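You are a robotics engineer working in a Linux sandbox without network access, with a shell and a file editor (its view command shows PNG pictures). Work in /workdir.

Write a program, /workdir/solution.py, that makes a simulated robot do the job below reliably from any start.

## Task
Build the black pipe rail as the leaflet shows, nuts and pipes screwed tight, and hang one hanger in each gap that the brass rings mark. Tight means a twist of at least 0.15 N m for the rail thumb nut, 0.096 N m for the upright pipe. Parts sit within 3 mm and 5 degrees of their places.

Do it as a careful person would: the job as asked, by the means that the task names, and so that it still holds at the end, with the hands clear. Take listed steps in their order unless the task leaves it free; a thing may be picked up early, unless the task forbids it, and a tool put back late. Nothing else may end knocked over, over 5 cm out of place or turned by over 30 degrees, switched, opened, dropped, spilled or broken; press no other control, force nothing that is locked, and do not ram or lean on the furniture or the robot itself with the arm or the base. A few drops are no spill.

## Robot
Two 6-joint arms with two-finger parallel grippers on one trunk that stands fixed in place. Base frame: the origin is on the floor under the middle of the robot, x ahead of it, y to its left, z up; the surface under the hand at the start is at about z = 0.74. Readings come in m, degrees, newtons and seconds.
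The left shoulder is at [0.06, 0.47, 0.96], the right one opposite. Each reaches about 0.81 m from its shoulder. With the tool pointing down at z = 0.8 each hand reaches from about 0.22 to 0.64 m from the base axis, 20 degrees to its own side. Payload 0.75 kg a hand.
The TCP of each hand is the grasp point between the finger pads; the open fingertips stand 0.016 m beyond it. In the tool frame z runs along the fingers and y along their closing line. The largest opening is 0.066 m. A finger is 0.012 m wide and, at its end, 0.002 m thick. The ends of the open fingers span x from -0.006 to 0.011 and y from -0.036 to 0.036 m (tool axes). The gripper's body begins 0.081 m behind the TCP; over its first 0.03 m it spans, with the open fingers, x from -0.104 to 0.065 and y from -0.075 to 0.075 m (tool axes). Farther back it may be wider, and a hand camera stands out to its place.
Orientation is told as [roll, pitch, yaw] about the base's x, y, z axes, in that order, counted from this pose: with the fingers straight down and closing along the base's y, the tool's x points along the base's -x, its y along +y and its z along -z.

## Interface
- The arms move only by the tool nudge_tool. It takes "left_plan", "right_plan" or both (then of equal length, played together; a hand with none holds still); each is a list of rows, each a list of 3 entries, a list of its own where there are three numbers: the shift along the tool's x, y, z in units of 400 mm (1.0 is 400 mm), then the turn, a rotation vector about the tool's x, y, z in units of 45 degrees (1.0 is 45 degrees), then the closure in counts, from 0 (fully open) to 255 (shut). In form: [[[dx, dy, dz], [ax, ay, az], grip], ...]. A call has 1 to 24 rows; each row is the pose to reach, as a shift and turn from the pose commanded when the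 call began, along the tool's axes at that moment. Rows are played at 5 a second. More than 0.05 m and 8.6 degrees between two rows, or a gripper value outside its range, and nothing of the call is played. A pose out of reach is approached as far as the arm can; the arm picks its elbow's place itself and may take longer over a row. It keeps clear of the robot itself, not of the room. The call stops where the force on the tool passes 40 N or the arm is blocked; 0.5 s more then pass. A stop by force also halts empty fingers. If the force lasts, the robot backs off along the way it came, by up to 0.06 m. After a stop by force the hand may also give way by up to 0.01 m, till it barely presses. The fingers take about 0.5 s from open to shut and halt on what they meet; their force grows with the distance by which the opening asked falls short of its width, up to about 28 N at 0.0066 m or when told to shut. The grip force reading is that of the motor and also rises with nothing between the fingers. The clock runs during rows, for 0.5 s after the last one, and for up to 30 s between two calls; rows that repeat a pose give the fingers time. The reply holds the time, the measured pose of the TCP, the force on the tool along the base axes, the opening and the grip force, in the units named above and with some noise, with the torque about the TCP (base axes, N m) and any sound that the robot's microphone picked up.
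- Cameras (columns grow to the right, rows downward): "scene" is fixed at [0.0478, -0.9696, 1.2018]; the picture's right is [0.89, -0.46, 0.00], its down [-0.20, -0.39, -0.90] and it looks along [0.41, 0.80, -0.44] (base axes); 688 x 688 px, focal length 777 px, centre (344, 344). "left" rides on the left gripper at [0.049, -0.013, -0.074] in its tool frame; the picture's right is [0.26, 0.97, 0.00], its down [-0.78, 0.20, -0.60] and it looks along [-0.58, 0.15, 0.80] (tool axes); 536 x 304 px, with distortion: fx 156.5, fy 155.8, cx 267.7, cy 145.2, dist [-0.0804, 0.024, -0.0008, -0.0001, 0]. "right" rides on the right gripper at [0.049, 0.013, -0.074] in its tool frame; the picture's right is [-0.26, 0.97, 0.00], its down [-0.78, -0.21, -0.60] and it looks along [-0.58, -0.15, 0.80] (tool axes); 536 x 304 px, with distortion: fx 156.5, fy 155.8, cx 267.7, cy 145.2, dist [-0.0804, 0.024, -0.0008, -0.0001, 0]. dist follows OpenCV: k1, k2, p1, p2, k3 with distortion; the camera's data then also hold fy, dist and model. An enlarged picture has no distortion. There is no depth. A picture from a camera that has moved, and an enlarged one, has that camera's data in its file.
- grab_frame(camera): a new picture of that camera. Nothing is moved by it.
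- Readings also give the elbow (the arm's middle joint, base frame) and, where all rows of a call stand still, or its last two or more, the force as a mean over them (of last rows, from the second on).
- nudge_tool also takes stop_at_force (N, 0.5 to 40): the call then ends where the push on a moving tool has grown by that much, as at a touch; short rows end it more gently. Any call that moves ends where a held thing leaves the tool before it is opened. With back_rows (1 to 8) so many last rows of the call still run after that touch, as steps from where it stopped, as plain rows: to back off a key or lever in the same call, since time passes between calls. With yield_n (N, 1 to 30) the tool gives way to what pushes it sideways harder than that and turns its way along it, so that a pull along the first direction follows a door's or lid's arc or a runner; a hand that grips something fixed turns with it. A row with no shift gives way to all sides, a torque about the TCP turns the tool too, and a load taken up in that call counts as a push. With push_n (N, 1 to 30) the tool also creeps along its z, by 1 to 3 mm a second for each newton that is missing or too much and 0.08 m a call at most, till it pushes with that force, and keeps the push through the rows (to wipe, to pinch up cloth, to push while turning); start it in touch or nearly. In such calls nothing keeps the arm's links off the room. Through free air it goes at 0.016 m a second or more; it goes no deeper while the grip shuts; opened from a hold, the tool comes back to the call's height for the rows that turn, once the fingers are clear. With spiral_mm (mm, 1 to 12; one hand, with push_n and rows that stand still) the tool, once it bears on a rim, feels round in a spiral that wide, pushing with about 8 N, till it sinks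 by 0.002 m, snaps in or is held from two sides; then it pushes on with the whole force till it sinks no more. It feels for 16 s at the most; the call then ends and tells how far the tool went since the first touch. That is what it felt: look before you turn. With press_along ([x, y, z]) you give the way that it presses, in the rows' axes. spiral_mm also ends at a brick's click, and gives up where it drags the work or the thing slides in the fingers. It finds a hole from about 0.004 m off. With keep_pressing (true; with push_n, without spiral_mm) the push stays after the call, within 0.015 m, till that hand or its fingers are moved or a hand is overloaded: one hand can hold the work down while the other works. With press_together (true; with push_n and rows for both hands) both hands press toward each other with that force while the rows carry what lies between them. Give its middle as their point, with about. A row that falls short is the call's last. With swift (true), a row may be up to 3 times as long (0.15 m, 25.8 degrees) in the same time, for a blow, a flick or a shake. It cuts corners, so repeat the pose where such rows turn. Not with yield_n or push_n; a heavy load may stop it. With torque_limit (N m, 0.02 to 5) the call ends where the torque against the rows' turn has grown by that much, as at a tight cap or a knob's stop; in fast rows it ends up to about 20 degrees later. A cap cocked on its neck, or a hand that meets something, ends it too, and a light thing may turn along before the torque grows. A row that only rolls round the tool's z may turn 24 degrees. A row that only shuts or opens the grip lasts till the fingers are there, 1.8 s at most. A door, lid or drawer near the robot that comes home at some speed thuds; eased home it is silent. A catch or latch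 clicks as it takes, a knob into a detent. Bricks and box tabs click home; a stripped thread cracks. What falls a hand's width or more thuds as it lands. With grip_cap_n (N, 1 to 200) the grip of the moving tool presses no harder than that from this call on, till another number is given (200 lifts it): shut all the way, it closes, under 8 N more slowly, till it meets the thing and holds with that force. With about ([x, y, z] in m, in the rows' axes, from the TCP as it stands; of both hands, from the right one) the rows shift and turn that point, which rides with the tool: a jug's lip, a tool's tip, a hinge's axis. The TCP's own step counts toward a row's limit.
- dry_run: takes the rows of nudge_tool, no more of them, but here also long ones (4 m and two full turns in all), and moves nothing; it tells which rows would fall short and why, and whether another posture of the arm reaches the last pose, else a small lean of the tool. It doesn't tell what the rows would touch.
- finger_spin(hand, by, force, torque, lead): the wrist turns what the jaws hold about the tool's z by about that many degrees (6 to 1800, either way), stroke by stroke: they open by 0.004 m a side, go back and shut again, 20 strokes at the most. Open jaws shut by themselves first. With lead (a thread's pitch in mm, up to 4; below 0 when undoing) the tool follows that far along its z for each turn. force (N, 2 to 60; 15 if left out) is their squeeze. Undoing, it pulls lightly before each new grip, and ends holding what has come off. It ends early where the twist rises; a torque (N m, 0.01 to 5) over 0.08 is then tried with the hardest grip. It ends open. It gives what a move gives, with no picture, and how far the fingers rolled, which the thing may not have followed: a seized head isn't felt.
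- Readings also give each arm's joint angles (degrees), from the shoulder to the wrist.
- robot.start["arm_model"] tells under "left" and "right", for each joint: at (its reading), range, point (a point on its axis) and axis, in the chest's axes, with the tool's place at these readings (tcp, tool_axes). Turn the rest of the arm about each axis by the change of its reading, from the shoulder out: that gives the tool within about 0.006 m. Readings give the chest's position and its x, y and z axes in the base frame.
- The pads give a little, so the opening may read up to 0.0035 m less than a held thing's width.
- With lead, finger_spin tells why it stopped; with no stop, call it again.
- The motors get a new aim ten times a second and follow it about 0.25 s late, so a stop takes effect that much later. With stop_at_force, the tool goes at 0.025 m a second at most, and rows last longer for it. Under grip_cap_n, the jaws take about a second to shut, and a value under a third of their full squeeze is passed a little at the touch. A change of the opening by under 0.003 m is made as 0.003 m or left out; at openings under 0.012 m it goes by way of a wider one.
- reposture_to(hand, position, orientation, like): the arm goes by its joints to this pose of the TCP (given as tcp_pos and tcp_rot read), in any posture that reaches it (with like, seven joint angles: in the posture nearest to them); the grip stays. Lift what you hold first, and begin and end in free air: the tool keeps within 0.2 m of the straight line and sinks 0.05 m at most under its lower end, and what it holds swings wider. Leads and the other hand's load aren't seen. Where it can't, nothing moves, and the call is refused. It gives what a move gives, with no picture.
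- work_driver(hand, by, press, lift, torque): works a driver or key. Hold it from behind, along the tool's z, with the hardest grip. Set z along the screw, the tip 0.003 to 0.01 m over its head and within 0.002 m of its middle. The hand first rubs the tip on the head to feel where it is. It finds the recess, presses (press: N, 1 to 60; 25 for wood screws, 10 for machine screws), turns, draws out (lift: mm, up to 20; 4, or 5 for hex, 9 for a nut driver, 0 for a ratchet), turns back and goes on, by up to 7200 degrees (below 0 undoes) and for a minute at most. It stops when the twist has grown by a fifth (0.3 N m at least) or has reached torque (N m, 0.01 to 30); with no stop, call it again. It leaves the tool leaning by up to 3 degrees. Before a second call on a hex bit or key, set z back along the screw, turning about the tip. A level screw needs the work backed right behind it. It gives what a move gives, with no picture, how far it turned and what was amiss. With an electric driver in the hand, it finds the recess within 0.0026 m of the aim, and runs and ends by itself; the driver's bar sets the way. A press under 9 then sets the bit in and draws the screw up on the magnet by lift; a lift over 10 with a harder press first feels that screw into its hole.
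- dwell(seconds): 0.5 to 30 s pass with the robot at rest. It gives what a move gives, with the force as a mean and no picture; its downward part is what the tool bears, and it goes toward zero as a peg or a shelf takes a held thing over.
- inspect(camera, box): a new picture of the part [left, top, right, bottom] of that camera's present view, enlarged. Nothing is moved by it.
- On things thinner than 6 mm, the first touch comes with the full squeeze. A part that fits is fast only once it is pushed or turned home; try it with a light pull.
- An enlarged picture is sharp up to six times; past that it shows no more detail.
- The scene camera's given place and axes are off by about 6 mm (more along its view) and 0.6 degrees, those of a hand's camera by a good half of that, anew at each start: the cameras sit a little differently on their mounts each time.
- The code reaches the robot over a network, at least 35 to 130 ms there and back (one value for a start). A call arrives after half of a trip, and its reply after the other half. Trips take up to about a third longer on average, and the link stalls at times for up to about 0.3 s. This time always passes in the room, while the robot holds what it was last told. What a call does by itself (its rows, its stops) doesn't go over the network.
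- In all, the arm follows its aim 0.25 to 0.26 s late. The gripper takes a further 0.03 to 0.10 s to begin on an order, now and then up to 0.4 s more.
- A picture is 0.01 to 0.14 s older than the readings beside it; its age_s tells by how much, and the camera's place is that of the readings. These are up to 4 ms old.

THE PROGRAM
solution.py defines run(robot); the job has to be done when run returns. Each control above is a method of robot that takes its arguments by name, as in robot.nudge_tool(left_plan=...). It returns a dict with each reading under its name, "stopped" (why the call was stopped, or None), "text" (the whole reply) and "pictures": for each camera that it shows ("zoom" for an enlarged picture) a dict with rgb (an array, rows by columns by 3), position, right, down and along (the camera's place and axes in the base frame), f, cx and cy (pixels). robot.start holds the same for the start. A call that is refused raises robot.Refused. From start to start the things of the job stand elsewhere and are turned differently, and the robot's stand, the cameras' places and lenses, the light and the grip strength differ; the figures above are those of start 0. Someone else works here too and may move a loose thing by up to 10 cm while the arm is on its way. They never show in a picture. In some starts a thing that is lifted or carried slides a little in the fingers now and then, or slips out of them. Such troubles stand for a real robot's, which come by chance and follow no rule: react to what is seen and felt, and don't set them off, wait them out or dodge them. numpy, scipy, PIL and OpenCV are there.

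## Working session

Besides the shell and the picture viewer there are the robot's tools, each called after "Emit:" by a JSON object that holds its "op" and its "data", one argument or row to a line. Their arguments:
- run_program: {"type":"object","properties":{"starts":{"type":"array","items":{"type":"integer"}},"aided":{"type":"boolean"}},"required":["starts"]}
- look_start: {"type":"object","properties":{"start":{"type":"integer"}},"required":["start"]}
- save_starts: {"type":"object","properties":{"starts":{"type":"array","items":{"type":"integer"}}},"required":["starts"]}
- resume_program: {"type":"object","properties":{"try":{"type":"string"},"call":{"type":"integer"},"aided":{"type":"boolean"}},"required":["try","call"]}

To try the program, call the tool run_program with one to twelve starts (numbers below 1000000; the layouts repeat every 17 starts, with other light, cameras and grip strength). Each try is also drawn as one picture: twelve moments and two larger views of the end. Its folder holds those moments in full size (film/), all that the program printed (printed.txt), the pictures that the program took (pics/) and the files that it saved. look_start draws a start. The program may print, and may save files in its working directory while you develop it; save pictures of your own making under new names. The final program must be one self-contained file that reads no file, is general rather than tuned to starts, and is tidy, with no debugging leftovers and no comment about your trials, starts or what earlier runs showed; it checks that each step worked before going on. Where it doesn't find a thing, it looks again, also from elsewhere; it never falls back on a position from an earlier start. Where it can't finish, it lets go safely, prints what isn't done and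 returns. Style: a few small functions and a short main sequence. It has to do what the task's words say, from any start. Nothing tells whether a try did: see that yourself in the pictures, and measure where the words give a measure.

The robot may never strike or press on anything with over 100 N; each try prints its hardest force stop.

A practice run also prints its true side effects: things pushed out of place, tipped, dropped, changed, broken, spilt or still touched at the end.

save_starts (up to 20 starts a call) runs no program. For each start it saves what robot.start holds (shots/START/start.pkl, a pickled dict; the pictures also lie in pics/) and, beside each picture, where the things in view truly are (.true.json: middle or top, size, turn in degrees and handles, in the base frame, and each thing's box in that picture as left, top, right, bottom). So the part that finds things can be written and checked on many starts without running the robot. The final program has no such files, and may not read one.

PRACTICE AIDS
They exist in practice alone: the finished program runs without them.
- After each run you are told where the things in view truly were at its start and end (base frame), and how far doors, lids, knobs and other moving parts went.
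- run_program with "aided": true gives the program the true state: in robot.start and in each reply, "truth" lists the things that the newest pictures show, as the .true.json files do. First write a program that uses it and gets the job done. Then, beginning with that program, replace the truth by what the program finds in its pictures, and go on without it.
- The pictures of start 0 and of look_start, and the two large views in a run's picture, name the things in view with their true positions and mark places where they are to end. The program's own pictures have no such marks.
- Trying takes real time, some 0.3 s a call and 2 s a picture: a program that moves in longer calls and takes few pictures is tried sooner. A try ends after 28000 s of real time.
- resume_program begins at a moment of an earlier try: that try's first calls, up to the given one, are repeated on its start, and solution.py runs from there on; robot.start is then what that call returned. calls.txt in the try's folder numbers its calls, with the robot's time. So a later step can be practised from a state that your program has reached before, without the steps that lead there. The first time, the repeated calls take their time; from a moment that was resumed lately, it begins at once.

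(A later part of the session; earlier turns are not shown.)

Emit:
{"op": "run_program", "data": {
  "starts": [236,237,238,239,240,241,242,243,244,245,246,247]
}}

```text
start 236: the program ran to its end; ended at 3461 s after 2954 calls; force stops 0; side effects: none; picture: runs/067_start236/film.png
truly, at the start (base frame, m): oak base middle [0.43, -0.1, 0.761], turned -90.0 degrees; pipe flange middle [0.369, -0.352, 0.752], turned -86.0 degrees; brass collar middle [0.457, -0.345, 0.754], turned -86.0 degrees; pipe flange middle [0.376, -0.444, 0.752], turned -86.0 degrees; brass collar middle [0.494, -0.43, 0.754], turned 99.0 degrees; oak brace middle [0.429, -0.512, 0.763], turned 4.0 degrees; top rail middle [0.463, 0.37, 0.763], turned 25.0 degrees; small hanger middle [0.309, 0.188, 0.796], turned 1.0 degrees; small hanger middle [0.343, 0.188, 0.796], turned 1.0 degrees; small hanger middle [0.377, 0.189, 0.796], turned 1.0 degrees; small hanger middle [0.411, 0.189, 0.796], turned 1.0 degrees; small hanger middle [0.445, 0.19, 0.796], turned 1.0 degrees; small hanger middle [0.479, 0.191, 0.796], turned 1.0 degrees; rail thumb nut middle [0.272, -0.422, 0.754], turned -87.0 degrees; rail thumb nut middle [0.294, -0.382, 0.754], turned -86.0 degrees; upright pipe middle [0.531, -0.34, 0.819], turned -86.0 degrees
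truly, at the end (base frame, m): oak base middle [0.42, -0.12, 0.761], turned 16.0 degrees; pipe flange middle [0.541, -0.087, 0.77], turned -164.0 degrees; brass collar middle [0.541, -0.087, 0.789], turned -89.0 degrees; pipe flange middle [0.3, -0.155, 0.77], turned -164.0 degrees; brass collar middle [0.3, -0.156, 0.789], turned -153.0 degrees; oak brace middle [0.421, -0.12, 0.804], turned 16.0 degrees; top rail middle [0.42, -0.122, 0.924], turned 16.0 degrees; small hanger middle [0.497, -0.1, 0.894], turned 16.0 degrees; small hanger middle [0.467, -0.109, 0.894], turned 16.0 degrees; small hanger middle [0.437, -0.117, 0.894], turned 16.0 degrees; small hanger middle [0.408, -0.126, 0.894], turned 16.0 degrees; small hanger middle [0.375, -0.135, 0.894], turned 16.0 degrees; small hanger middle [0.344, -0.144, 0.894], turned 15.0 degrees; rail thumb nut middle [0.292, -0.128, 0.777], turned -78.0 degrees; rail thumb nut middle [0.548, -0.113, 0.777], turned -33.0 degrees; upright pipe middle [0.541, -0.087, 0.842], turned -59.0 degrees
Trouble: stopped in row 5 (right hand): the held thing left the tool
Trouble: stopped in row 5 (right hand): the held thing left the tool
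Trouble: the nut is no longer where it was
Trouble: stopped in row 1 (right hand): the held thing left the tool
Trouble: stopped in row 5 (right hand): the held thing left the tool
Done.

start 237: the program ran to its end; ended at 2657 s after 2071 calls; force stops 0; side effects: none; picture: runs/067_start237/film.png
truly, at the start (base frame, m): oak base middle [0.388, -0.199, 0.761], turned 7.0 degrees; pipe flange middle [0.318, -0.445, 0.752], turned -94.0 degrees; brass collar middle [0.274, -0.326, 0.75], turned 136.0 degrees; pipe flange middle [0.312, -0.537, 0.752], turned -94.0 degrees; brass collar middle [0.392, -0.446, 0.754], turned -83.0 degrees; oak brace middle [0.355, -0.612, 0.763], turned -4.0 degrees; top rail middle [0.38, 0.206, 0.765], turned -2.0 degrees; small hanger middle [0.251, 0.092, 0.796], turned -2.0 degrees; small hanger middle [0.285, 0.091, 0.796], turned -2.0 degrees; small hanger middle [0.319, 0.09, 0.796], turned -2.0 degrees; small hanger middle [0.353, 0.089, 0.796], turned -2.0 degrees; small hanger middle [0.387, 0.088, 0.796], turned -2.0 degrees; small hanger middle [0.421, 0.087, 0.796], turned -2.0 degrees; rail thumb nut middle [0.243, -0.421, 0.754], turned -94.0 degrees; rail thumb nut middle [0.226, -0.324, 0.75], turned 83.0 degrees; upright pipe middle [0.481, -0.457, 0.819], turned -94.0 degrees
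truly, at the end (base frame, m): oak base middle [0.411, -0.125, 0.761], turned 14.0 degrees; pipe flange middle [0.533, -0.094, 0.77], turned -165.0 degrees; brass collar middle [0.533, -0.095, 0.789], turned 75.0 degrees; pipe flange middle [0.291, -0.157, 0.77], turned -166.0 degrees; brass collar middle [0.29, -0.158, 0.789], turned 23.0 degrees; oak brace middle [0.413, -0.124, 0.804], turned 14.0 degrees; top rail middle [0.412, -0.127, 0.924], turned 15.0 degrees; small hanger middle [0.488, -0.107, 0.894], turned 15.0 degrees; small hanger middle [0.46, -0.115, 0.894], turned 15.0 degrees; small hanger middle [0.426, -0.124, 0.894], turned 15.0 degrees; small hanger middle [0.397, -0.131, 0.894], turned 15.0 degrees; small hanger middle [0.365, -0.14, 0.894], turned 14.0 degrees; small hanger middle [0.335, -0.147, 0.894], turned 14.0 degrees; rail thumb nut middle [0.539, -0.121, 0.777], turned 3.0 degrees; rail thumb nut middle [0.526, -0.067, 0.777], turned 2.0 degrees; upright pipe middle [0.533, -0.094, 0.842], turned -49.0 degrees
Trouble: the flange is no longer where it was
Trouble: the pipe is not where it was left
Done.

start 238: the program ran to its end; ended at 2373 s after 1895 calls; force stops 0; side effects: none; picture: runs/067_start238/film.png
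truly, at the start (base frame, m): oak base middle [0.408, -0.157, 0.761], turned -91.0 degrees; pipe flange middle [0.372, -0.4, 0.752], turned -90.0 degrees; brass collar middle [0.436, -0.395, 0.754], turned 93.0 degrees; pipe flange middle [0.372, -0.492, 0.752], turned -90.0 degrees; brass collar middle [0.47, -0.459, 0.754], turned -47.0 degrees; oak brace middle [0.42, -0.564, 0.763], turned 0.0 degrees; top rail middle [0.38, 0.282, 0.763], turned 164.0 degrees; small hanger middle [0.298, 0.15, 0.796], turned -4.0 degrees; small hanger middle [0.332, 0.148, 0.796], turned -4.0 degrees; small hanger middle [0.366, 0.146, 0.796], turned -4.0 degrees; small hanger middle [0.4, 0.143, 0.796], turned -4.0 degrees; small hanger middle [0.434, 0.141, 0.796], turned -4.0 degrees; small hanger middle [0.468, 0.138, 0.796], turned -4.0 degrees; rail thumb nut middle [0.295, -0.381, 0.754], turned -90.0 degrees; rail thumb nut middle [0.275, -0.273, 0.75], turned 144.0 degrees; upright pipe middle [0.535, -0.4, 0.819], turned -90.0 degrees
truly, at the end (base frame, m): oak base middle [0.416, -0.119, 0.761], turned 15.0 degrees; pipe flange middle [0.538, -0.086, 0.77], turned -165.0 degrees; brass collar middle [0.537, -0.087, 0.789], turned 107.0 degrees; pipe flange middle [0.295, -0.153, 0.77], turned 15.0 degrees; brass collar middle [0.296, -0.152, 0.789], turned 27.0 degrees; oak brace middle [0.417, -0.118, 0.804], turned 15.0 degrees; top rail middle [0.416, -0.12, 0.924], turned -165.0 degrees; small hanger middle [0.494, -0.1, 0.894], turned 15.0 degrees; small hanger middle [0.464, -0.108, 0.894], turned 15.0 degrees; small hanger middle [0.433, -0.116, 0.894], turned 15.0 degrees; small hanger middle [0.401, -0.125, 0.894], turned 16.0 degrees; small hanger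 middle [0.371, -0.134, 0.894], turned 16.0 degrees; small hanger middle [0.34, -0.142, 0.894], turned 15.0 degrees; rail thumb nut middle [0.288, -0.125, 0.777], turned -24.0 degrees; rail thumb nut middle [0.53, -0.06, 0.777], turned 157.0 degrees; upright pipe middle [0.538, -0.086, 0.842], turned -59.0 degrees
Done.

start 239: the program ran to its end; ended at 2818 s after 2370 calls; force stops 0; side effects: none; picture: runs/067_start239/film.png
truly, at the start (base frame, m): oak base middle [0.478, -0.13, 0.761], turned 8.0 degrees; pipe flange middle [0.422, -0.4, 0.752], turned -90.0 degrees; brass collar middle [0.556, -0.27, 0.75], turned -99.0 degrees; pipe flange middle [0.422, -0.492, 0.752], turned -90.0 degrees; brass collar middle [0.506, -0.505, 0.754], turned 147.0 degrees; oak brace middle [0.47, -0.564, 0.763], turned 0.0 degrees; top rail middle [0.472, 0.26, 0.765], turned 2.0 degrees; small hanger middle [0.351, 0.139, 0.796], turned 2.0 degrees; small hanger middle [0.385, 0.14, 0.796], turned 2.0 degrees; small hanger middle [0.419, 0.141, 0.796], turned 2.0 degrees; small hanger middle [0.453, 0.142, 0.796], turned 2.0 degrees; small hanger middle [0.487, 0.143, 0.796], turned 2.0 degrees; small hanger middle [0.521, 0.144, 0.796], turned 2.0 degrees; rail thumb nut middle [0.345, -0.381, 0.754], turned -90.0 degrees; rail thumb nut middle [0.325, -0.461, 0.754], turned 134.0 degrees; upright pipe middle [0.585, -0.4, 0.819], turned -90.0 degrees
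truly, at the end (base frame, m): oak base middle [0.458, -0.127, 0.761], turned 25.0 degrees; pipe flange middle [0.572, -0.074, 0.77], turned -155.0 degrees; brass collar middle [0.572, -0.073, 0.789], turned -90.0 degrees; pipe flange middle [0.345, -0.178, 0.77], turned 25.0 degrees; brass collar middle [0.345, -0.178, 0.789], turned -98.0 degrees; oak brace middle [0.459, -0.125, 0.804], turned 25.0 degrees; top rail middle [0.459, -0.127, 0.924], turned 25.0 degrees; small hanger middle [0.532, -0.093, 0.894], turned 25.0 degrees; small hanger middle [0.503, -0.107, 0.894], turned 25.0 degrees; small hanger middle [0.473, -0.121, 0.894], turned 25.0 degrees; small hanger middle [0.445, -0.134, 0.894], turned 25.0 degrees; small hanger middle [0.414, -0.148, 0.894], turned 24.0 degrees; small hanger middle [0.387, -0.161, 0.894], turned 25.0 degrees; rail thumb nut middle [0.583, -0.1, 0.777], turned -15.0 degrees; rail thumb nut middle [0.333, -0.153, 0.777], turned -157.0 degrees; upright pipe middle [0.572, -0.074, 0.842], turned -40.0 degrees
Done.

start 240: the program ran to its end; ended at 2884 s after 2274 calls; force stops 5, the hardest at 54 N; side effects: none; picture: runs/067_start240/film.png
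truly, at the start (base frame, m): oak base middle [0.492, -0.15, 0.761], turned 105.0 degrees; pipe flange middle [0.422, -0.4, 0.752], turned -90.0 degrees; brass collar middle [0.535, -0.405, 0.754], turned 138.0 degrees; pipe flange middle [0.422, -0.492, 0.752], turned -90.0 degrees; brass collar middle [0.504, -0.456, 0.754], turned 72.0 degrees; oak brace middle [0.47, -0.564, 0.763], turned 0.0 degrees; top rail middle [0.463, 0.267, 0.765], turned 2.0 degrees; small hanger middle [0.342, 0.145, 0.796], turned 2.0 degrees; small hanger middle [0.376, 0.146, 0.796], turned 2.0 degrees; small hanger middle [0.41, 0.147, 0.796], turned 2.0 degrees; small hanger middle [0.444, 0.148, 0.796], turned 2.0 degrees; small hanger middle [0.478, 0.15, 0.796], turned 2.0 degrees; small hanger middle [0.512, 0.151, 0.796], turned 2.0 degrees; rail thumb nut middle [0.329, -0.34, 0.752], turned 81.0 degrees; rail thumb nut middle [0.345, -0.424, 0.754], turned -90.0 degrees; upright pipe middle [0.585, -0.4, 0.819], turned -90.0 degrees
truly, at the end (base frame, m): oak base middle [0.457, -0.125, 0.761], turned -157.0 degrees; pipe flange middle [0.571, -0.076, 0.77], turned -157.0 degrees; brass collar middle [0.572, -0.076, 0.789], turned 158.0 degrees; pipe flange middle [0.343, -0.174, 0.77], turned 24.0 degrees; brass collar middle [0.343, -0.174, 0.789], turned -173.0 degrees; oak brace middle [0.456, -0.124, 0.804], turned 23.0 degrees; top rail middle [0.465, 0.22, 0.764], turned 2.0 degrees; small hanger middle [0.342, 0.132, 0.796], turned 3.0 degrees; small hanger middle [0.377, 0.133, 0.796], turned 2.0 degrees; small hanger middle [0.41, 0.138, 0.796], turned 2.0 degrees; small hanger middle [0.444, 0.139, 0.796], turned 2.0 degrees; small hanger middle [0.478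, 0.14, 0.796], turned 2.0 degrees; small hanger middle [0.512, 0.141, 0.796], turned 2.0 degrees; rail thumb nut middle [0.583, -0.101, 0.777], turned 160.0 degrees; rail thumb nut middle [0.331, -0.149, 0.777], turned 158.0 degrees; upright pipe middle [0.571, -0.076, 0.842], turned -52.0 degrees
Trouble: the nut is not where it was left
Trouble: the brace is no longer where it was
Trouble: stopped in row 5 (left hand): the held thing left the tool
Trouble: stopped in row 1 (left hand): the force on the tool passed its limit at 47 N (the readings are from after the stop)
Trouble: stopped in row 2 (left hand): the force on the tool passed its limit at 40 N (the readings are from after the stop)
Trouble: stopped in row 1 (left hand): the force on the tool passed its limit at 54 N (the readings are from after the stop)
Trouble: stopped in row 2 (left hand): the force on the tool passed its limit at 40 N (the readings are from after the stop)
Trouble: stopped in row 2 (left hand): the force on the tool passed its limit at 40 N (the readings are from after the stop)
Not done: the top rail, a hanger, a hanger, a hanger, a hanger, a hanger, a hanger, the last check of the top rail

start 241: the program ran to its end; ended at 3268 s after 2546 calls; force stops 0; side effects: none; picture: runs/067_start241/film.png
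truly, at the start (base frame, m): oak base middle [0.441, -0.083, 0.761], turned 89.0 degrees; pipe flange middle [0.412, -0.354, 0.752], turned -90.0 degrees; brass collar middle [0.523, -0.354, 0.754], turned -125.0 degrees; pipe flange middle [0.412, -0.446, 0.752], turned -90.0 degrees; brass collar middle [0.529, -0.458, 0.754], turned 172.0 degrees; oak brace middle [0.461, -0.518, 0.763], turned 0.0 degrees; top rail middle [0.476, 0.327, 0.765], turned 1.0 degrees; small hanger middle [0.353, 0.207, 0.796], turned 1.0 degrees; small hanger middle [0.387, 0.208, 0.796], turned 1.0 degrees; small hanger middle [0.421, 0.208, 0.796], turned 1.0 degrees; small hanger middle [0.455, 0.209, 0.796], turned 1.0 degrees; small hanger middle [0.489, 0.209, 0.796], turned 1.0 degrees; small hanger middle [0.523, 0.21, 0.796], turned 1.0 degrees; rail thumb nut middle [0.324, -0.217, 0.75], turned -26.0 degrees; rail thumb nut middle [0.335, -0.378, 0.754], turned -90.0 degrees; upright pipe middle [0.575, -0.354, 0.819], turned -90.0 degrees
truly, at the end (base frame, m): oak base middle [0.468, -0.107, 0.761], turned -163.0 degrees; pipe flange middle [0.588, -0.07, 0.77], turned -163.0 degrees; brass collar middle [0.588, -0.069, 0.789], turned -105.0 degrees; pipe flange middle [0.349, -0.144, 0.77], turned -163.0 degrees; brass collar middle [0.35, -0.143, 0.789], turned -89.0 degrees; oak brace middle [0.469, -0.105, 0.804], turned 17.0 degrees; top rail middle [0.476, 0.327, 0.765], turned 1.0 degrees; small hanger middle [0.353, 0.207, 0.796], turned 1.0 degrees; small hanger middle [0.387, 0.208, 0.796], turned 1.0 degrees; small hanger middle [0.421, 0.208, 0.796], turned 1.0 degrees; small hanger middle [0.455, 0.209, 0.796], turned 1.0 degrees; small hanger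 middle [0.489, 0.209, 0.796], turned 1.0 degrees; small hanger middle [0.523, 0.21, 0.796], turned 1.0 degrees; rail thumb nut middle [0.58, -0.043, 0.777], turned 44.0 degrees; rail thumb nut middle [0.341, -0.117, 0.777], turned -3.0 degrees; upright pipe middle [0.588, -0.07, 0.842], turned -55.0 degrees
Trouble: stopped in row 6 (right hand): the held thing left the tool
Trouble: the base is not seen well
Trouble: the base is not seen well
Trouble: the base is not seen well
Trouble: the base is not seen well
Trouble: the base is not seen well
Trouble: the base is not seen well
Not done: finding the base with the left camera, the top rail, a hanger, a hanger, a hanger, a hanger, a hanger, a hanger, the last check of the top rail

start 242: the program ran to its end; ended at 2654 s after 2286 calls; force stops 0; side effects: none; picture: runs/067_start242/film.png
truly, at the start (base frame, m): oak base middle [0.476, -0.099, 0.761], turned -98.0 degrees; pipe flange middle [0.372, -0.35, 0.752], turned -90.0 degrees; brass collar middle [0.489, -0.36, 0.754], turned 63.0 degrees; pipe flange middle [0.372, -0.442, 0.752], turned -90.0 degrees; brass collar middle [0.437, -0.38, 0.754], turned -10.0 degrees; oak brace middle [0.42, -0.514, 0.763], turned 0.0 degrees; top rail middle [0.43, 0.327, 0.765], turned -2.0 degrees; small hanger middle [0.301, 0.214, 0.796], turned -2.0 degrees; small hanger middle [0.335, 0.213, 0.796], turned -2.0 degrees; small hanger middle [0.369, 0.212, 0.796], turned -2.0 degrees; small hanger middle [0.403, 0.21, 0.796], turned -2.0 degrees; small hanger middle [0.437, 0.209, 0.796], turned -2.0 degrees; small hanger middle [0.471, 0.208, 0.796], turned -2.0 degrees; rail thumb nut middle [0.295, -0.331, 0.754], turned -90.0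 degrees; rail thumb nut middle [0.295, -0.374, 0.754], turned -90.0 degrees; upright pipe middle [0.535, -0.35, 0.819], turned -90.0 degrees
truly, at the end (base frame, m): oak base middle [0.413, -0.12, 0.761], turned -160.0 degrees; pipe flange middle [0.531, -0.078, 0.77], turned -160.0 degrees; brass collar middle [0.531, -0.078, 0.789], turned 65.0 degrees; pipe flange middle [0.296, -0.162, 0.77], turned -161.0 degrees; brass collar middle [0.296, -0.161, 0.789], turned 92.0 degrees; oak brace middle [0.414, -0.119, 0.804], turned 20.0 degrees; top rail middle [0.413, -0.12, 0.924], turned 19.0 degrees; small hanger middle [0.489, -0.094, 0.894], turned 19.0 degrees; small hanger middle [0.458, -0.105, 0.894], turned 19.0 degrees; small hanger middle [0.428, -0.116, 0.894], turned 19.0 degrees; small hanger middle [0.399, -0.126, 0.894], turned 19.0 degrees; small hanger middle [0.367, -0.137, 0.894], turned 19.0 degrees; small hanger middle [0.34, -0.146, 0.894], turned 19.0 degrees; rail thumb nut middle [0.54, -0.104, 0.777], turned -18.0 degrees; upright pipe middle [0.531, -0.078, 0.842], turned -55.0 degrees; rail thumb nut middle [0.305, -0.188, 0.777], turned 42.0 degrees
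Trouble: stopped in row 3 (right hand): the held thing left the tool
Trouble: stopped in row 6 (right hand): the held thing left the tool
Done.

start 243: the program ran to its end; ended at 2816 s after 2140 calls; force stops 0; side effects: none; picture: runs/067_start243/film.png
truly, at the start (base frame, m): oak base middle [0.413, -0.065, 0.761], turned -13.0 degrees; pipe flange middle [0.381, -0.354, 0.752], turned -93.0 degrees; brass collar middle [0.458, -0.352, 0.754], turned -175.0 degrees; pipe flange middle [0.376, -0.446, 0.752], turned -93.0 degrees; brass collar middle [0.464, -0.45, 0.754], turned -93.0 degrees; oak brace middle [0.421, -0.52, 0.763], turned -3.0 degrees; top rail middle [0.42, 0.36, 0.763], turned 16.0 degrees; small hanger middle [0.299, 0.188, 0.796], turned 3.0 degrees; small hanger middle [0.333, 0.19, 0.796], turned 3.0 degrees; small hanger middle [0.367, 0.192, 0.796], turned 3.0 degrees; small hanger middle [0.401, 0.193, 0.796], turned 3.0 degrees; small hanger middle [0.435, 0.195, 0.796], turned 3.0 degrees; small hanger middle [0.469, 0.197, 0.796], turned 3.0 degrees; rail thumb nut middle [0.286, -0.323, 0.754], turned -65.0 degrees; rail thumb nut middle [0.303, -0.374, 0.754], turned -93.0 degrees; upright pipe middle [0.544, -0.362, 0.819], turned -93.0 degrees
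truly, at the end (base frame, m): oak base middle [0.421, -0.132, 0.761], turned 13.0 degrees; pipe flange middle [0.543, -0.105, 0.77], turned -167.0 degrees; brass collar middle [0.543, -0.105, 0.789], turned -178.0 degrees; pipe flange middle [0.299, -0.16, 0.77], turned -168.0 degrees; brass collar middle [0.299, -0.16, 0.789], turned -21.0 degrees; oak brace middle [0.422, -0.131, 0.804], turned 13.0 degrees; top rail middle [0.421, -0.134, 0.924], turned 13.0 degrees; small hanger middle [0.498, -0.117, 0.894], turned 13.0 degrees; small hanger middle [0.467, -0.124, 0.894], turned 13.0 degrees; small hanger middle [0.436, -0.131, 0.894], turned 12.0 degrees; small hanger middle [0.406, -0.137, 0.894], turned 13.0 degrees; small hanger middle [0.375, -0.144, 0.894], turned 12.0 degrees; small hanger middle [0.341, -0.152, 0.894], turned 12.0 degrees; rail thumb nut middle [0.537, -0.078, 0.777], turned -32.0 degrees; rail thumb nut middle [0.549, -0.133, 0.777], turned -76.0 degrees; upright pipe middle [0.543, -0.105, 0.842], turned -76.0 degrees
Done.

start 244: the program ran to its end; ended at 2271 s after 1767 calls; force stops 0; side effects: none; picture: runs/067_start244/film.png
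truly, at the start (base frame, m): oak base middle [0.483, -0.152, 0.761], turned 69.0 degrees; pipe flange middle [0.41, -0.404, 0.752], turned -89.0 degrees; brass collar middle [0.528, -0.439, 0.754], turned -88.0 degrees; pipe flange middle [0.412, -0.496, 0.752], turned -89.0 degrees; brass collar middle [0.5, -0.494, 0.754], turned -89.0 degrees; oak brace middle [0.462, -0.567, 0.763], turned 1.0 degrees; top rail middle [0.478, 0.266, 0.765], turned -1.0 degrees; small hanger middle [0.35, 0.151, 0.796], turned -1.0 degrees; small hanger middle [0.384, 0.15, 0.796], turned -1.0 degrees; small hanger middle [0.418, 0.149, 0.796], turned -1.0 degrees; small hanger middle [0.452, 0.148, 0.796], turned -1.0 degrees; small hanger middle [0.486, 0.147, 0.796], turned -1.0 degrees; small hanger middle [0.52, 0.147, 0.796], turned -1.0 degrees; rail thumb nut middle [0.333, -0.387, 0.754], turned -89.0 degrees; rail thumb nut middle [0.334, -0.43, 0.754], turned -89.0 degrees; upright pipe middle [0.573, -0.401, 0.819], turned -89.0 degrees
truly, at the end (base frame, m): oak base middle [0.457, -0.113, 0.761], turned 27.0 degrees; pipe flange middle [0.569, -0.055, 0.77], turned -153.0 degrees; brass collar middle [0.569, -0.056, 0.789], turned -47.0 degrees; pipe flange middle [0.346, -0.171, 0.77], turned 27.0 degrees; brass collar middle [0.346, -0.172, 0.789], turned -17.0 degrees; oak brace middle [0.457, -0.112, 0.804], turned 28.0 degrees; top rail middle [0.457, -0.114, 0.924], turned 28.0 degrees; small hanger middle [0.53, -0.078, 0.894], turned 28.0 degrees; small hanger middle [0.499, -0.094, 0.894], turned 28.0 degrees; small hanger middle [0.471, -0.108, 0.894], turned 28.0 degrees; small hanger middle [0.444, -0.122, 0.894], turned 28.0 degrees; small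 hanger middle [0.414, -0.137, 0.894], turned 28.0 degrees; small hanger middle [0.387, -0.152, 0.894], turned 27.0 degrees; rail thumb nut middle [0.556, -0.031, 0.777], turned -42.0 degrees; rail thumb nut middle [0.581, -0.081, 0.777], turned -58.0 degrees; upright pipe middle [0.569, -0.055, 0.842], turned -47.0 degrees
Done.

start 245: the program ran to its end; ended at 3444 s after 2920 calls; force stops 0; side effects: none; picture: runs/067_start245/film.png
truly, at the start (base frame, m): oak base middle [0.53, -0.1, 0.761], turned -69.0 degrees; pipe flange middle [0.436, -0.353, 0.752], turned -91.0 degrees; brass collar middle [0.37, -0.238, 0.75], turned -109.0 degrees; pipe flange middle [0.433, -0.445, 0.752], turned -91.0 degrees; brass collar middle [0.549, -0.412, 0.754], turned -149.0 degrees; oak brace middle [0.479, -0.518, 0.763], turned -1.0 degrees; top rail middle [0.474, 0.315, 0.765], turned 1.0 degrees; small hanger middle [0.351, 0.195, 0.796], turned 1.0 degrees; small hanger middle [0.385, 0.196, 0.796], turned 1.0 degrees; small hanger middle [0.419, 0.196, 0.796], turned 1.0 degrees; small hanger middle [0.453, 0.197, 0.796], turned 1.0 degrees; small hanger middle [0.487, 0.198, 0.796], turned 1.0 degrees; small hanger middle [0.521, 0.198, 0.796], turned 1.0 degrees; rail thumb nut middle [0.325, -0.219, 0.75], turned 61.0 degrees; rail thumb nut middle [0.358, -0.375, 0.754], turned -91.0 degrees; upright pipe middle [0.598, -0.357, 0.819], turned -91.0 degrees
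truly, at the end (base frame, m): oak base middle [0.426, -0.222, 0.761], turned 2.0 degrees; pipe flange middle [0.551, -0.219, 0.77], turned -178.0 degrees; brass collar middle [0.478, -0.25, 0.772], turned -104.0 degrees; pipe flange middle [0.3, -0.226, 0.77], turned -178.0 degrees; brass collar middle [0.548, -0.411, 0.754], turned -149.0 degrees; oak brace middle [0.478, -0.517, 0.763], turned -2.0 degrees; top rail middle [0.474, 0.315, 0.765], turned 1.0 degrees; small hanger middle [0.351, 0.195, 0.796], turned 1.0 degrees; small hanger middle [0.385, 0.196, 0.796], turned 1.0 degrees; small hanger middle [0.419, 0.196, 0.796], turned 1.0 degrees; small hanger middle [0.453, 0.197, 0.796], turned 1.0 degrees; small hanger middle [0.487, 0.198, 0.796], turned 1.0 degrees; small hanger middle [0.521, 0.198, 0.796], turned 1.0 degrees; rail thumb nut middle [0.55, -0.191, 0.777], turned 133.0 degrees; rail thumb nut middle [0.3, -0.197, 0.777], turned -64.0 degrees; upright pipe middle [0.551, -0.219, 0.842], turned -70.0 degrees
Trouble: the right hand does not reach [ 0.552 -0.216  0.942]
Trouble: the right hand does not reach [ 0.552 -0.216  0.942]
Trouble: the right hand does not reach [ 0.553 -0.216  0.94 ]
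Trouble: the right hand does not reach [ 0.552 -0.216  0.941]
Trouble: the right hand does not reach [ 0.552 -0.217  0.942]
Trouble: the right hand does not reach [ 0.553 -0.216  0.942]
Not done: a collar, a collar, the brace, sliding the base within the left hand's reach, finding the base with the left camera, the top rail, a hanger, a hanger, a hanger, a hanger, a hanger, a hanger, the last check of the top rail

start 246: the program ran to its end; ended at 2591 s after 1964 calls; force stops 0; side effects: none; picture: runs/067_start246/film.png
truly, at the start (base frame, m): oak base middle [0.409, -0.084, 0.761], turned 9.0 degrees; pipe flange middle [0.364, -0.406, 0.752], turned -90.0 degrees; brass collar middle [0.505, -0.335, 0.75], turned -36.0 degrees; pipe flange middle [0.365, -0.498, 0.752], turned -90.0 degrees; brass collar middle [0.449, -0.471, 0.754], turned -34.0 degrees; oak brace middle [0.413, -0.57, 0.763], turned 0.0 degrees; top rail middle [0.399, 0.326, 0.763], turned 23.0 degrees; small hanger middle [0.292, 0.145, 0.796], turned -4.0 degrees; small hanger middle [0.326, 0.143, 0.796], turned -4.0 degrees; small hanger middle [0.36, 0.14, 0.796], turned -4.0 degrees; small hanger middle [0.394, 0.138, 0.796], turned -4.0 degrees; small hanger middle [0.428, 0.136, 0.796], turned -4.0 degrees; small hanger middle [0.462, 0.133, 0.796], turned -4.0 degrees; rail thumb nut middle [0.287, -0.388, 0.754], turned -90.0 degrees; rail thumb nut middle [0.287, -0.431, 0.754], turned -90.0 degrees; upright pipe middle [0.527, -0.405, 0.819], turned -90.0 degrees
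truly, at the end (base frame, m): oak base middle [0.416, -0.121, 0.761], turned 17.0 degrees; pipe flange middle [0.536, -0.086, 0.77], turned -163.0 degrees; brass collar middle [0.536, -0.086, 0.789], turned -31.0 degrees; pipe flange middle [0.296, -0.157, 0.77], turned 16.0 degrees; brass collar middle [0.296, -0.158, 0.789], turned 59.0 degrees; oak brace middle [0.417, -0.12, 0.804], turned 17.0 degrees; top rail middle [0.416, -0.123, 0.924], turned 17.0 degrees; small hanger middle [0.493, -0.1, 0.894], turned 17.0 degrees; small hanger middle [0.461, -0.11, 0.894], turned 17.0 degrees; small hanger middle [0.431, -0.119, 0.894], turned 17.0 degrees; small hanger middle [0.4, -0.128, 0.894], turned 17.0 degrees; small hanger middle [0.37, -0.137, 0.894], turned 16.0 degrees; small hanger middle [0.34, -0.146, 0.894], turned 17.0 degrees; rail thumb nut middle [0.544, -0.112, 0.777], turned -55.0 degrees; rail thumb nut middle [0.288, -0.13, 0.777], turned -57.0 degrees; upright pipe middle [0.536, -0.086, 0.842], turned -58.0 degrees
Done.

start 247: the program ran to its end; ended at 2753 s after 2249 calls; force stops 0; side effects: none; picture: runs/067_start247/film.png
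truly, at the start (base frame, m): oak base middle [0.378, -0.07, 0.761], turned 26.0 degrees; pipe flange middle [0.326, -0.347, 0.752], turned -89.0 degrees; brass collar middle [0.416, -0.395, 0.754], turned 81.0 degrees; pipe flange middle [0.328, -0.439, 0.752], turned -89.0 degrees; brass collar middle [0.448, -0.321, 0.754], turned -53.0 degrees; oak brace middle [0.377, -0.51, 0.763], turned 1.0 degrees; top rail middle [0.37, 0.313, 0.765], turned 0.0 degrees; small hanger middle [0.245, 0.195, 0.796], turned 0.0 degrees; small hanger middle [0.279, 0.195, 0.796], turned 0.0 degrees; small hanger middle [0.313, 0.195, 0.796], turned 0.0 degrees; small hanger middle [0.347, 0.195, 0.796], turned 0.0 degrees; small hanger middle [0.381, 0.195, 0.796], turned 0.0 degrees; small hanger middle [0.415, 0.195, 0.796], turned 0.0 degrees; rail thumb nut middle [0.223, -0.252, 0.75], turned -121.0 degrees; rail thumb nut middle [0.231, -0.344, 0.754], turned -100.0 degrees; upright pipe middle [0.489, -0.344, 0.819], turned -89.0 degrees
truly, at the end (base frame, m): oak base middle [0.384, -0.121, 0.761], turned 19.0 degrees; pipe flange middle [0.503, -0.079, 0.77], turned -161.0 degrees; brass collar middle [0.266, -0.163, 0.789], turned 175.0 degrees; pipe flange middle [0.266, -0.164, 0.77], turned -160.0 degrees; brass collar middle [0.502, -0.079, 0.789], turned -21.0 degrees; oak brace middle [0.384, -0.12, 0.804], turned 20.0 degrees; top rail middle [0.385, -0.122, 0.924], turned 20.0 degrees; small hanger middle [0.37, -0.128, 0.894], turned 20.0 degrees; small hanger middle [0.341, -0.138, 0.894], turned 19.0 degrees; small hanger middle [0.312, -0.149, 0.894], turned 19.0 degrees; small hanger middle [0.459, -0.096, 0.894], turned 20.0 degrees; small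 hanger middle [0.431, -0.106, 0.894], turned 20.0 degrees; small hanger middle [0.401, -0.117, 0.894], turned 19.0 degrees; rail thumb nut middle [0.493, -0.053, 0.777], turned 150.0 degrees; rail thumb nut middle [0.511, -0.106, 0.777], turned 168.0 degrees; upright pipe middle [0.503, -0.079, 0.842], turned -53.0 degrees
Trouble: the nut is not where it was left
Trouble: the hanger is no longer where it was
Done.
```

```bash
cd /workdir; cat dev/left.py; cat dev/fin.py dev/zs.py
```

```text
from task import *

# ---------------------------------------------------------------- the left hand's work, watched by the right camera

REST = {"left": hand_pose(0.3, 0.3, 1.05), "right": hand_pose(0.3, -0.5, 1.05)}
LOOKOUTS = [(0.38, 0.22, -90), (0.44, 0.30, -90), (0.34, 0.14, -90), (0.36, 0.24, 0), (0.46, 0.16, 0)]
RAIL_PLACE = pose(z=143 * MM)
GAPS = 0.081, 0.048, 0.016, -0.016, -0.048, -0.081
THROAT = [(-54, 58), (-42, 62), (-36, 63.5), (-30, 65), (-24, 67), (-19, 69.5),
          (-14, 72.5), (-9.5, 75.3), (-6, 78), (-3.5, 81), (-1.5, 84.5)]
HIGH = 1.0


def backed(tool, mm):
    return tool @ pose(z=-mm * MM)


def calibrate_left(job):
    job.right.travel(REST["right"], 1.05)
    job.across = calibrate(job.left, job.built, job.base, 0.22, 40) @ inv(job.base)


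def rolled(picture, T):
    """The rail whose tube was seen with the rail at T: standing or, if the tube lies low or the sockets show, fallen over."""
    tube, rolls = level(T @ TUBE_PLACE), [*range(-150, -49, 4), *range(50, 151, 4)]
    T = tube @ inv(TUBE_PLACE)
    fallen, share = fit([picture], SOCKETS, T, 0, rolls, (1, 1, 1, 0.3, 0.3, 4), tube @ pose(pitch=90))
    print('  sockets',R(T,fallen)[3],'%.2f'%share)  #D
    return fallen if share > 0.52 or tube[2, 3] < TRAY + 0.021 else T


def find_rail(job):
    arm, where = job.left, (AREA[..., 0] > 0.24) & (AREA[..., 1] > -0.1) & (beyond_box(cells_in(job.base), 0.34, 0.14) > 0.01)
    for x, y, yaw in LOOKOUTS:
        arm.travel(hand_pose(x, y, 1.02, yaw, -5), 1.02)
        for guess in spots(arm.look(), RAIL_LOOK, where):
            picture = arm.look(apply(guess, RAIL.points()), 23 * MM)
            T, share = fit([picture], RAIL, guess, 20, (-2, 0, 2))
            print('rail',(T[:3,3]*1e3).round(1),'%.1f %.2f'%(yaw_of(T),share)); SEEN(arm,picture,RAIL,T,share)  #D
            if share > RAIL_LOOK.least:
                return rolled(picture, T)
    raise Trouble("the rail is not to be seen")


def find_hanger(arm):
    """The first of the hangers that stand in the row."""
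    for x, y, yaw in LOOKOUTS:
        arm.travel(hand_pose(x, y, 1.02, yaw, -5), 1.02)
        middle = pose(0.39, 0.17, TRAY, yaw=90)
        picture = arm.look(apply(middle, [(0.14 * i, 0.2 * j, 0) for i in (1, -1) for j in (1, -1)]))
        T, share = fit([picture], HANGER, search([picture], HANGER, middle, (110, 220, 0), range(-9, 10, 3), 1.5), 4)
        row = [fit([picture], HANGER, T @ pose(y=0.034 * k), 8, spread=(5, 3, 1, 1, 0.5, 1)) for k in range(5, -1, -1)]
        print('row',(T[:3,3]*1e3).round(1),'%.2f'%share,np.round([s for _,s in row],2))  #D
        SEEN(arm,picture,HANGER,T,share)  #D
        if share > 0.52:
            return next((other for other, share in row if share > 0.56), T)
    raise Trouble("no hanger is to be seen")


def take_left(arm, name, T, hand, width):
    """Closes in along the fingers, grips and lifts."""
    arm.move(backed(T @ hand, 32), 10 * MM)
    if not arm.trace([backed(T @ hand, mm) for mm in (25, 18, 12, 6, 0)]):
        raise Trouble("the left hand is held up")
    seize(arm, name, T, hand, width)
    print('  lifted',arm.gap,arm.force)  #D


def fetch_rail(job):
    arm, T = job.left, find_rail(job)
    angle, short, opening = (55, 7, 27) if upright(T) else (87, 10, 24)
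    hand = TUBE_PLACE @ pose(0.018, roll=-angle) @ DOWN @ pose(z=-short * MM)
    T = min(T, T @ pose(yaw=180), key=lambda T: (T @ hand)[:3, 2] @ (0, 1, 3))
    arm.grip(opening)
    arm.travel(backed(T @ hand, 45), HIGH)
    T0=T  #D
    T, share = sight(arm, RAIL, T, 8, spread=(2, 3, 3, 1, 0.5, 1))
    print('  near',R(T0,T),'%.2f'%share)  #D
    if share < 0.4:
        raise Trouble("the rail is no longer where it was")
    take_left(arm, "rail", T, hand, 16.5)
    if not upright(T):
        arm.travel(hand_pose(*arm.tool[:2, 3], HIGH), HIGH)


def hanger_grip(arm, T):
    """The tool's pose on the hanger at T, and the twist of both that keeps the hand off the robot's body."""
    for lean in 0, 6, 12:
        for tilt in 54, 48, 42:
            tips = hand_pose(-1 * MM, 0, 45 * MM, 180, tilt)
            hand, twist = tips @ pose(-3 * MM, 0, -16 * MM), tips @ pose(roll=lean) @ inv(tips)
            tool = pose(-5 * MM) @ T @ twist @ hand
            if arm.strain(tool) < 1 and arm.clears_body(tool):
                print('  grip',tilt,lean) if lean or tilt<54 else 0  #D
                return hand, twist
    raise Trouble("the left hand does not get to the hanger")


def fetch_hanger(job):
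    arm, T = job.left, find_hanger(job.left) if job.next_hanger is None else job.next_hanger
    job.next_hanger = None
    hand, twist = hanger_grip(arm, T)
    arm.grip(18)
    for aside, span, spread in (pose(0.02, 0.06, 0.03), 8, (5, 2, 2, 1, 0.5, 1)), (pose(), 3, (0.5, 2, 1, 1, 0.3, 1)):
        arm.travel(backed(T @ aside @ twist @ hand, 45), 0.85 + 3 * aside[2, 3])
        T0=T  #D
        T, share = sight(arm, HANGER, T, span, spread=spread)
        print('  side',R(T0,T),'%.2f'%share)  #D
        if share < 0.4:
            raise Trouble("the hanger is no longer where it was")
    take_left(arm, "hanger", T @ twist, hand, 4.5)
    job.next_hanger = level(T) @ pose(y=-0.034)


def ends_of(shape, lowest):
    points = shape.points()
    return [points[(end * points[:, 0] > 0.08) & (points[:, 2] > lowest)] for end in (1, -1)]


def watch_from(job, x, azimuth, tilt, details):
    """Aims the right camera at the rail's place, x along it, and learns the base's pose from there."""
    view = job.base @ hand_pose(0, 0, 0, azimuth, tilt)
    eye = apply(job.base, (x, 0, 0.157)) - 0.26 * view[:3, :3] @ unit(np.array([-0.18, 0, 1]))
    view[:3, 3] += eye - (view @ job.right.mount)[:3, 3]
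    job.right.travel(job.right.drawn_in(view), HIGH)
    T, share = sight(job.right, job.built, job.base, 8, details, spread=(3, 3, 2, 0.02, 0.02, 0.5))
    print('  watch',R(job.base,T),'%.2f'%share)  #D
    if share < 0.4:
        raise Trouble("the base is not where it was")
    job.base = level(T)


def watched(job, shape, spread, details=None):
    """Learns how the load truly sits in the left hand. Tells whether it was seen."""
    arm = job.left
    arm.settle()
    if not holding(arm):
        raise Trouble("the part has left the hand")
    hand = inv(job.across) @ arm.tool
    screen = (fingers(arm.gap).at(hand) + job.built.at(job.base)).at(inv(job.right.tool))
    T, share = sight(job.right, shape, hand @ arm.load.held, 8, details, screen, turns=np.arange(-14, 15), spread=spread,
                     pivot=hand @ pose(z=10 * MM, roll=90))
    print('  watched',R(hand@arm.load.held,T),'%.2f'%share,'at',R(job.base,T))  #D
    if share > 0.4:
        arm.load = arm.load._replace(held=inv(hand) @ T)
    return share > 0.4


def left_goal(job, place):
    return tool_for(job.left, job.across @ job.base @ place)


def off_place(job, place):
    """The pose of the left hand's load as seen from a place."""
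    return inv(job.across @ job.base @ place) @ job.left.tool @ job.left.load.held


def rail_at(job):
    """How far the rail is shifted and turned off its place, or None if it is not there."""
    watch_from(job, 0, 80, 25, ends_of(job.built, 0.03))
    T, share = sight(job.right, RAIL, job.base @ RAIL_PLACE, 4, ends_of(RAIL, -1), spread=(1, 1, 2, 8, 1, 0.5))
    print('rail sits',R(job.base@RAIL_PLACE,T),'%.2f'%share)  #D
    return to_vector(inv(job.base @ RAIL_PLACE) @ T) if share > 0.4 else None


def put_rail(job):
    arm, view = job.left, (RAIL, (3, 3, 2, 1, 3, 3), ends_of(RAIL, -1))
    if not holding(arm):
        fetch_rail(job)
    watch_from(job, 0, 80, 25, ends_of(job.built, 0.1))
    for _ in range(5):
        arm.travel(left_goal(job, above(RAIL_PLACE, 38)), HIGH)
        if not watched(job, *view):
            raise Trouble("the rail is not seen in the hand")
        arm.arrive(left_goal(job, above(RAIL_PLACE, 19)), (0.8, 2.5, 0.4))
        watched(job, *view)
        lower(arm, left_goal(job, above(RAIL_PLACE, 1)), 11)
        watched(job, *view)
        if apply(off_place(job, RAIL_PLACE), [(POST, 0, 0), (-POST, 0, 0)])[:, 2].max() < 6 * MM:
            arm.load = None
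            arm.grip(50, leading=0)
            return arm.move(backed(arm.tool, 55), 10 * MM)
        arm.move(above(arm.tool, 25), 8 * MM)
    raise Trouble("the rail does not go onto the pipes")


def fit_rail(job):
    if not job.retrying or holding(job.left) or rail_at(job) is None:
        put_rail(job)
    straighten_rail(job)
    job.built += RAIL.at(RAIL_PLACE)


def straighten_rail(job):
    """The rail can jam aslant on the pipes; a pinch at an elbow sets it upright."""
    arm = job.right
    for end in (-1, -1, 1, -1):
        off = rail_at(job)
        if off is None:
            raise Trouble("the rail is not on the pipes")
        if abs(off[2]) < 2.5 * MM and abs(off[3]) < 3 * DEG:
            return
        hold = job.base @ pose(end * 0.119) @ RAIL_PLACE @ pinch(21, 0, -3)
        arm.grip(50)
        arm.travel(above(hold, 30), HIGH)
        arm.arrive(hold)
        arm.grip(0)
        let_go(arm, OPEN, 50)
    raise Trouble("the rail does not stand upright")


def hooked(x, ahead, up, lean=0):
    """A hanger's place at x along the rail, with the rail's middle at these mm of its outline."""
    return RAIL_PLACE @ pose(x, 0, 28 * MM, pitch=lean, yaw=90) @ pose(-ahead * MM, 0, -up * MM)


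def threading(job, x):
    """The hanger's places on its way over the rail, leaning as far as the elbow and the wrist need to stay bent."""
    def path(lean):
        return [hooked(x + ahead * MM / 5, ahead, up, lean) for ahead, up in THROAT]

    def ease(lean):
        first, last = (job.left.angles_for(left_goal(job, path(lean)[k])) for k in (0, -1))
        return -np.inf if first is None or last is None else min(last[2] - 42, 2 * (first[4] - 12), 0) - 0.3 * abs(lean)
    lean=max(range(-10, 21, 5), key=ease); print('  lean',lean,round(ease(lean),1))  #D
    return path(max(range(-10, 21, 5), key=ease))


def hook_over(job, x):
    """Threads the held hanger over the rail, or draws it back out. Tells whether it is over."""
    arm, view = job.left, (HANGER, (4, 4, 1, 1, 1, 4))
    arm.travel(left_goal(job, threading(job, x)[0]), 0.96)
    if not watched(job, *view):
        raise Trouble("the hanger is not seen in the hand")
    path = threading(job, x)
    for stretch in path[:5], path[5:]:
        arm.trace([left_goal(job, place) for place in stretch])
        watched(job, *view)
    ahead, aside, up = apply(inv(off_place(job, RAIL_PLACE)), (x, 0, 28 * MM)) / MM
    if ahead > -6 and up > 77 and abs(aside) < 8:
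        return True
    arm.trace([left_goal(job, place) for place in path[-3::-1]])
    return False


def watch_gap(job, x):
    points = job.built.points()
    watch_from(job, x, 40, 50, [points[(points[:, 2] > 0.1) & (points[:, 0] > x - 0.05)]])


def hanger_in(job, x):
    """The pose on the base of the hanger that hangs in the gap at x, or None."""
    job.right.robot.dwell(seconds=2)
    T, share = sight(job.right, HANGER, job.base @ hooked(x, 0, 91), 10, load=job.screen())
    print('hung',R(job.base@hooked(x,0,91),T),'%.2f'%share)  #D
    return inv(job.base) @ T if share > 0.4 else None


def hang(job, x):
    arm, T = job.left, None
    if job.retrying and not holding(arm):
        watch_gap(job, x)
        T = hanger_in(job, x)
    if T is None:
        if not holding(arm):
            fetch_hanger(job)
        watch_gap(job, x)
        if not any(hook_over(job, x) for _ in range(4)):
            raise Trouble("the hanger does not go over the rail")
        arm.load = None
        arm.grip(18)
        arm.move(pose(*0.055 * job.base[:3, 1]) @ arm.tool, 10 * MM)
        T = hanger_in(job, x)
    if T is None:
        raise Trouble("the hanger does not hang")
    job.built += Shape(solids=HANGER.at(T).solids)
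"""offline pictures of a final-build run (uncalibrated camera)"""
import glob,json,cv2,numpy as np
from main import *
class Fin:
    def __init__(s,run):
        s.d='/workdir/runs/'+run; s.calls=[l.split() for l in open(s.d+'/calls.txt')]
        s.ins=[(int(c[0]),float(c[1])) for c in s.calls if c[3]=='inspect']
        s.z=sorted(glob.glob(s.d+'/pics/*zoom*.png'),key=lambda f:int(f.split('/')[-1].split('_')[0]))
    def shot(s,n):
        f=s.z[[k for k,_ in s.ins].index(n)]; shot=json.load(open(f[:-4]+'.json')); shot['rgb']=cv2.imread(f)[...,::-1].copy(); return shot
    def pic(s,n,screen=Shape()):
        shot=s.shot(n); return Picture(shot,camera_pose(shot),screen)
    def between(s,t0,t1): return [(n,t) for n,t in s.ins if t0<=t<=t1]
"""zs.py RUN t0 t1 [step]: sheet of the pictures taken between two robot times"""
import sys,glob,cv2,os,json
from dbg import sheet
run=glob.glob('/workdir/runs/'+sys.argv[1]+'*')[0]; t0,t1=map(float,sys.argv[2:4]); W=int(os.environ.get('W',210))
calls=[l.split() for l in open(run+'/calls.txt')]; ins=[(int(c[0]),float(c[1])) for c in calls if c[3]=='inspect']
z=sorted(glob.glob(run+'/pics/*zoom*.png'),key=lambda f:int(f.split('/')[-1].split('_')[0])); ims=[]
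for (n,t),f in [(a,b) for a,b in zip(ins,z) if t0<=a[1]<=t1][::int(sys.argv[4]) if len(sys.argv)>4 else 1][:36]:
    im=cv2.imread(f)[...,::-1]; s=W/max(im.shape); im=cv2.resize(im,None,fx=s,fy=s,interpolation=cv2.INTER_AREA)
    cv2.putText(im,'%d %.0fs'%(n,t),(2,12),0,.4,(255,0,255)); ims.append(im)
print(len(ins),len(z),len(ims)); sheet(ims,int(os.environ.get('C',6)))
```

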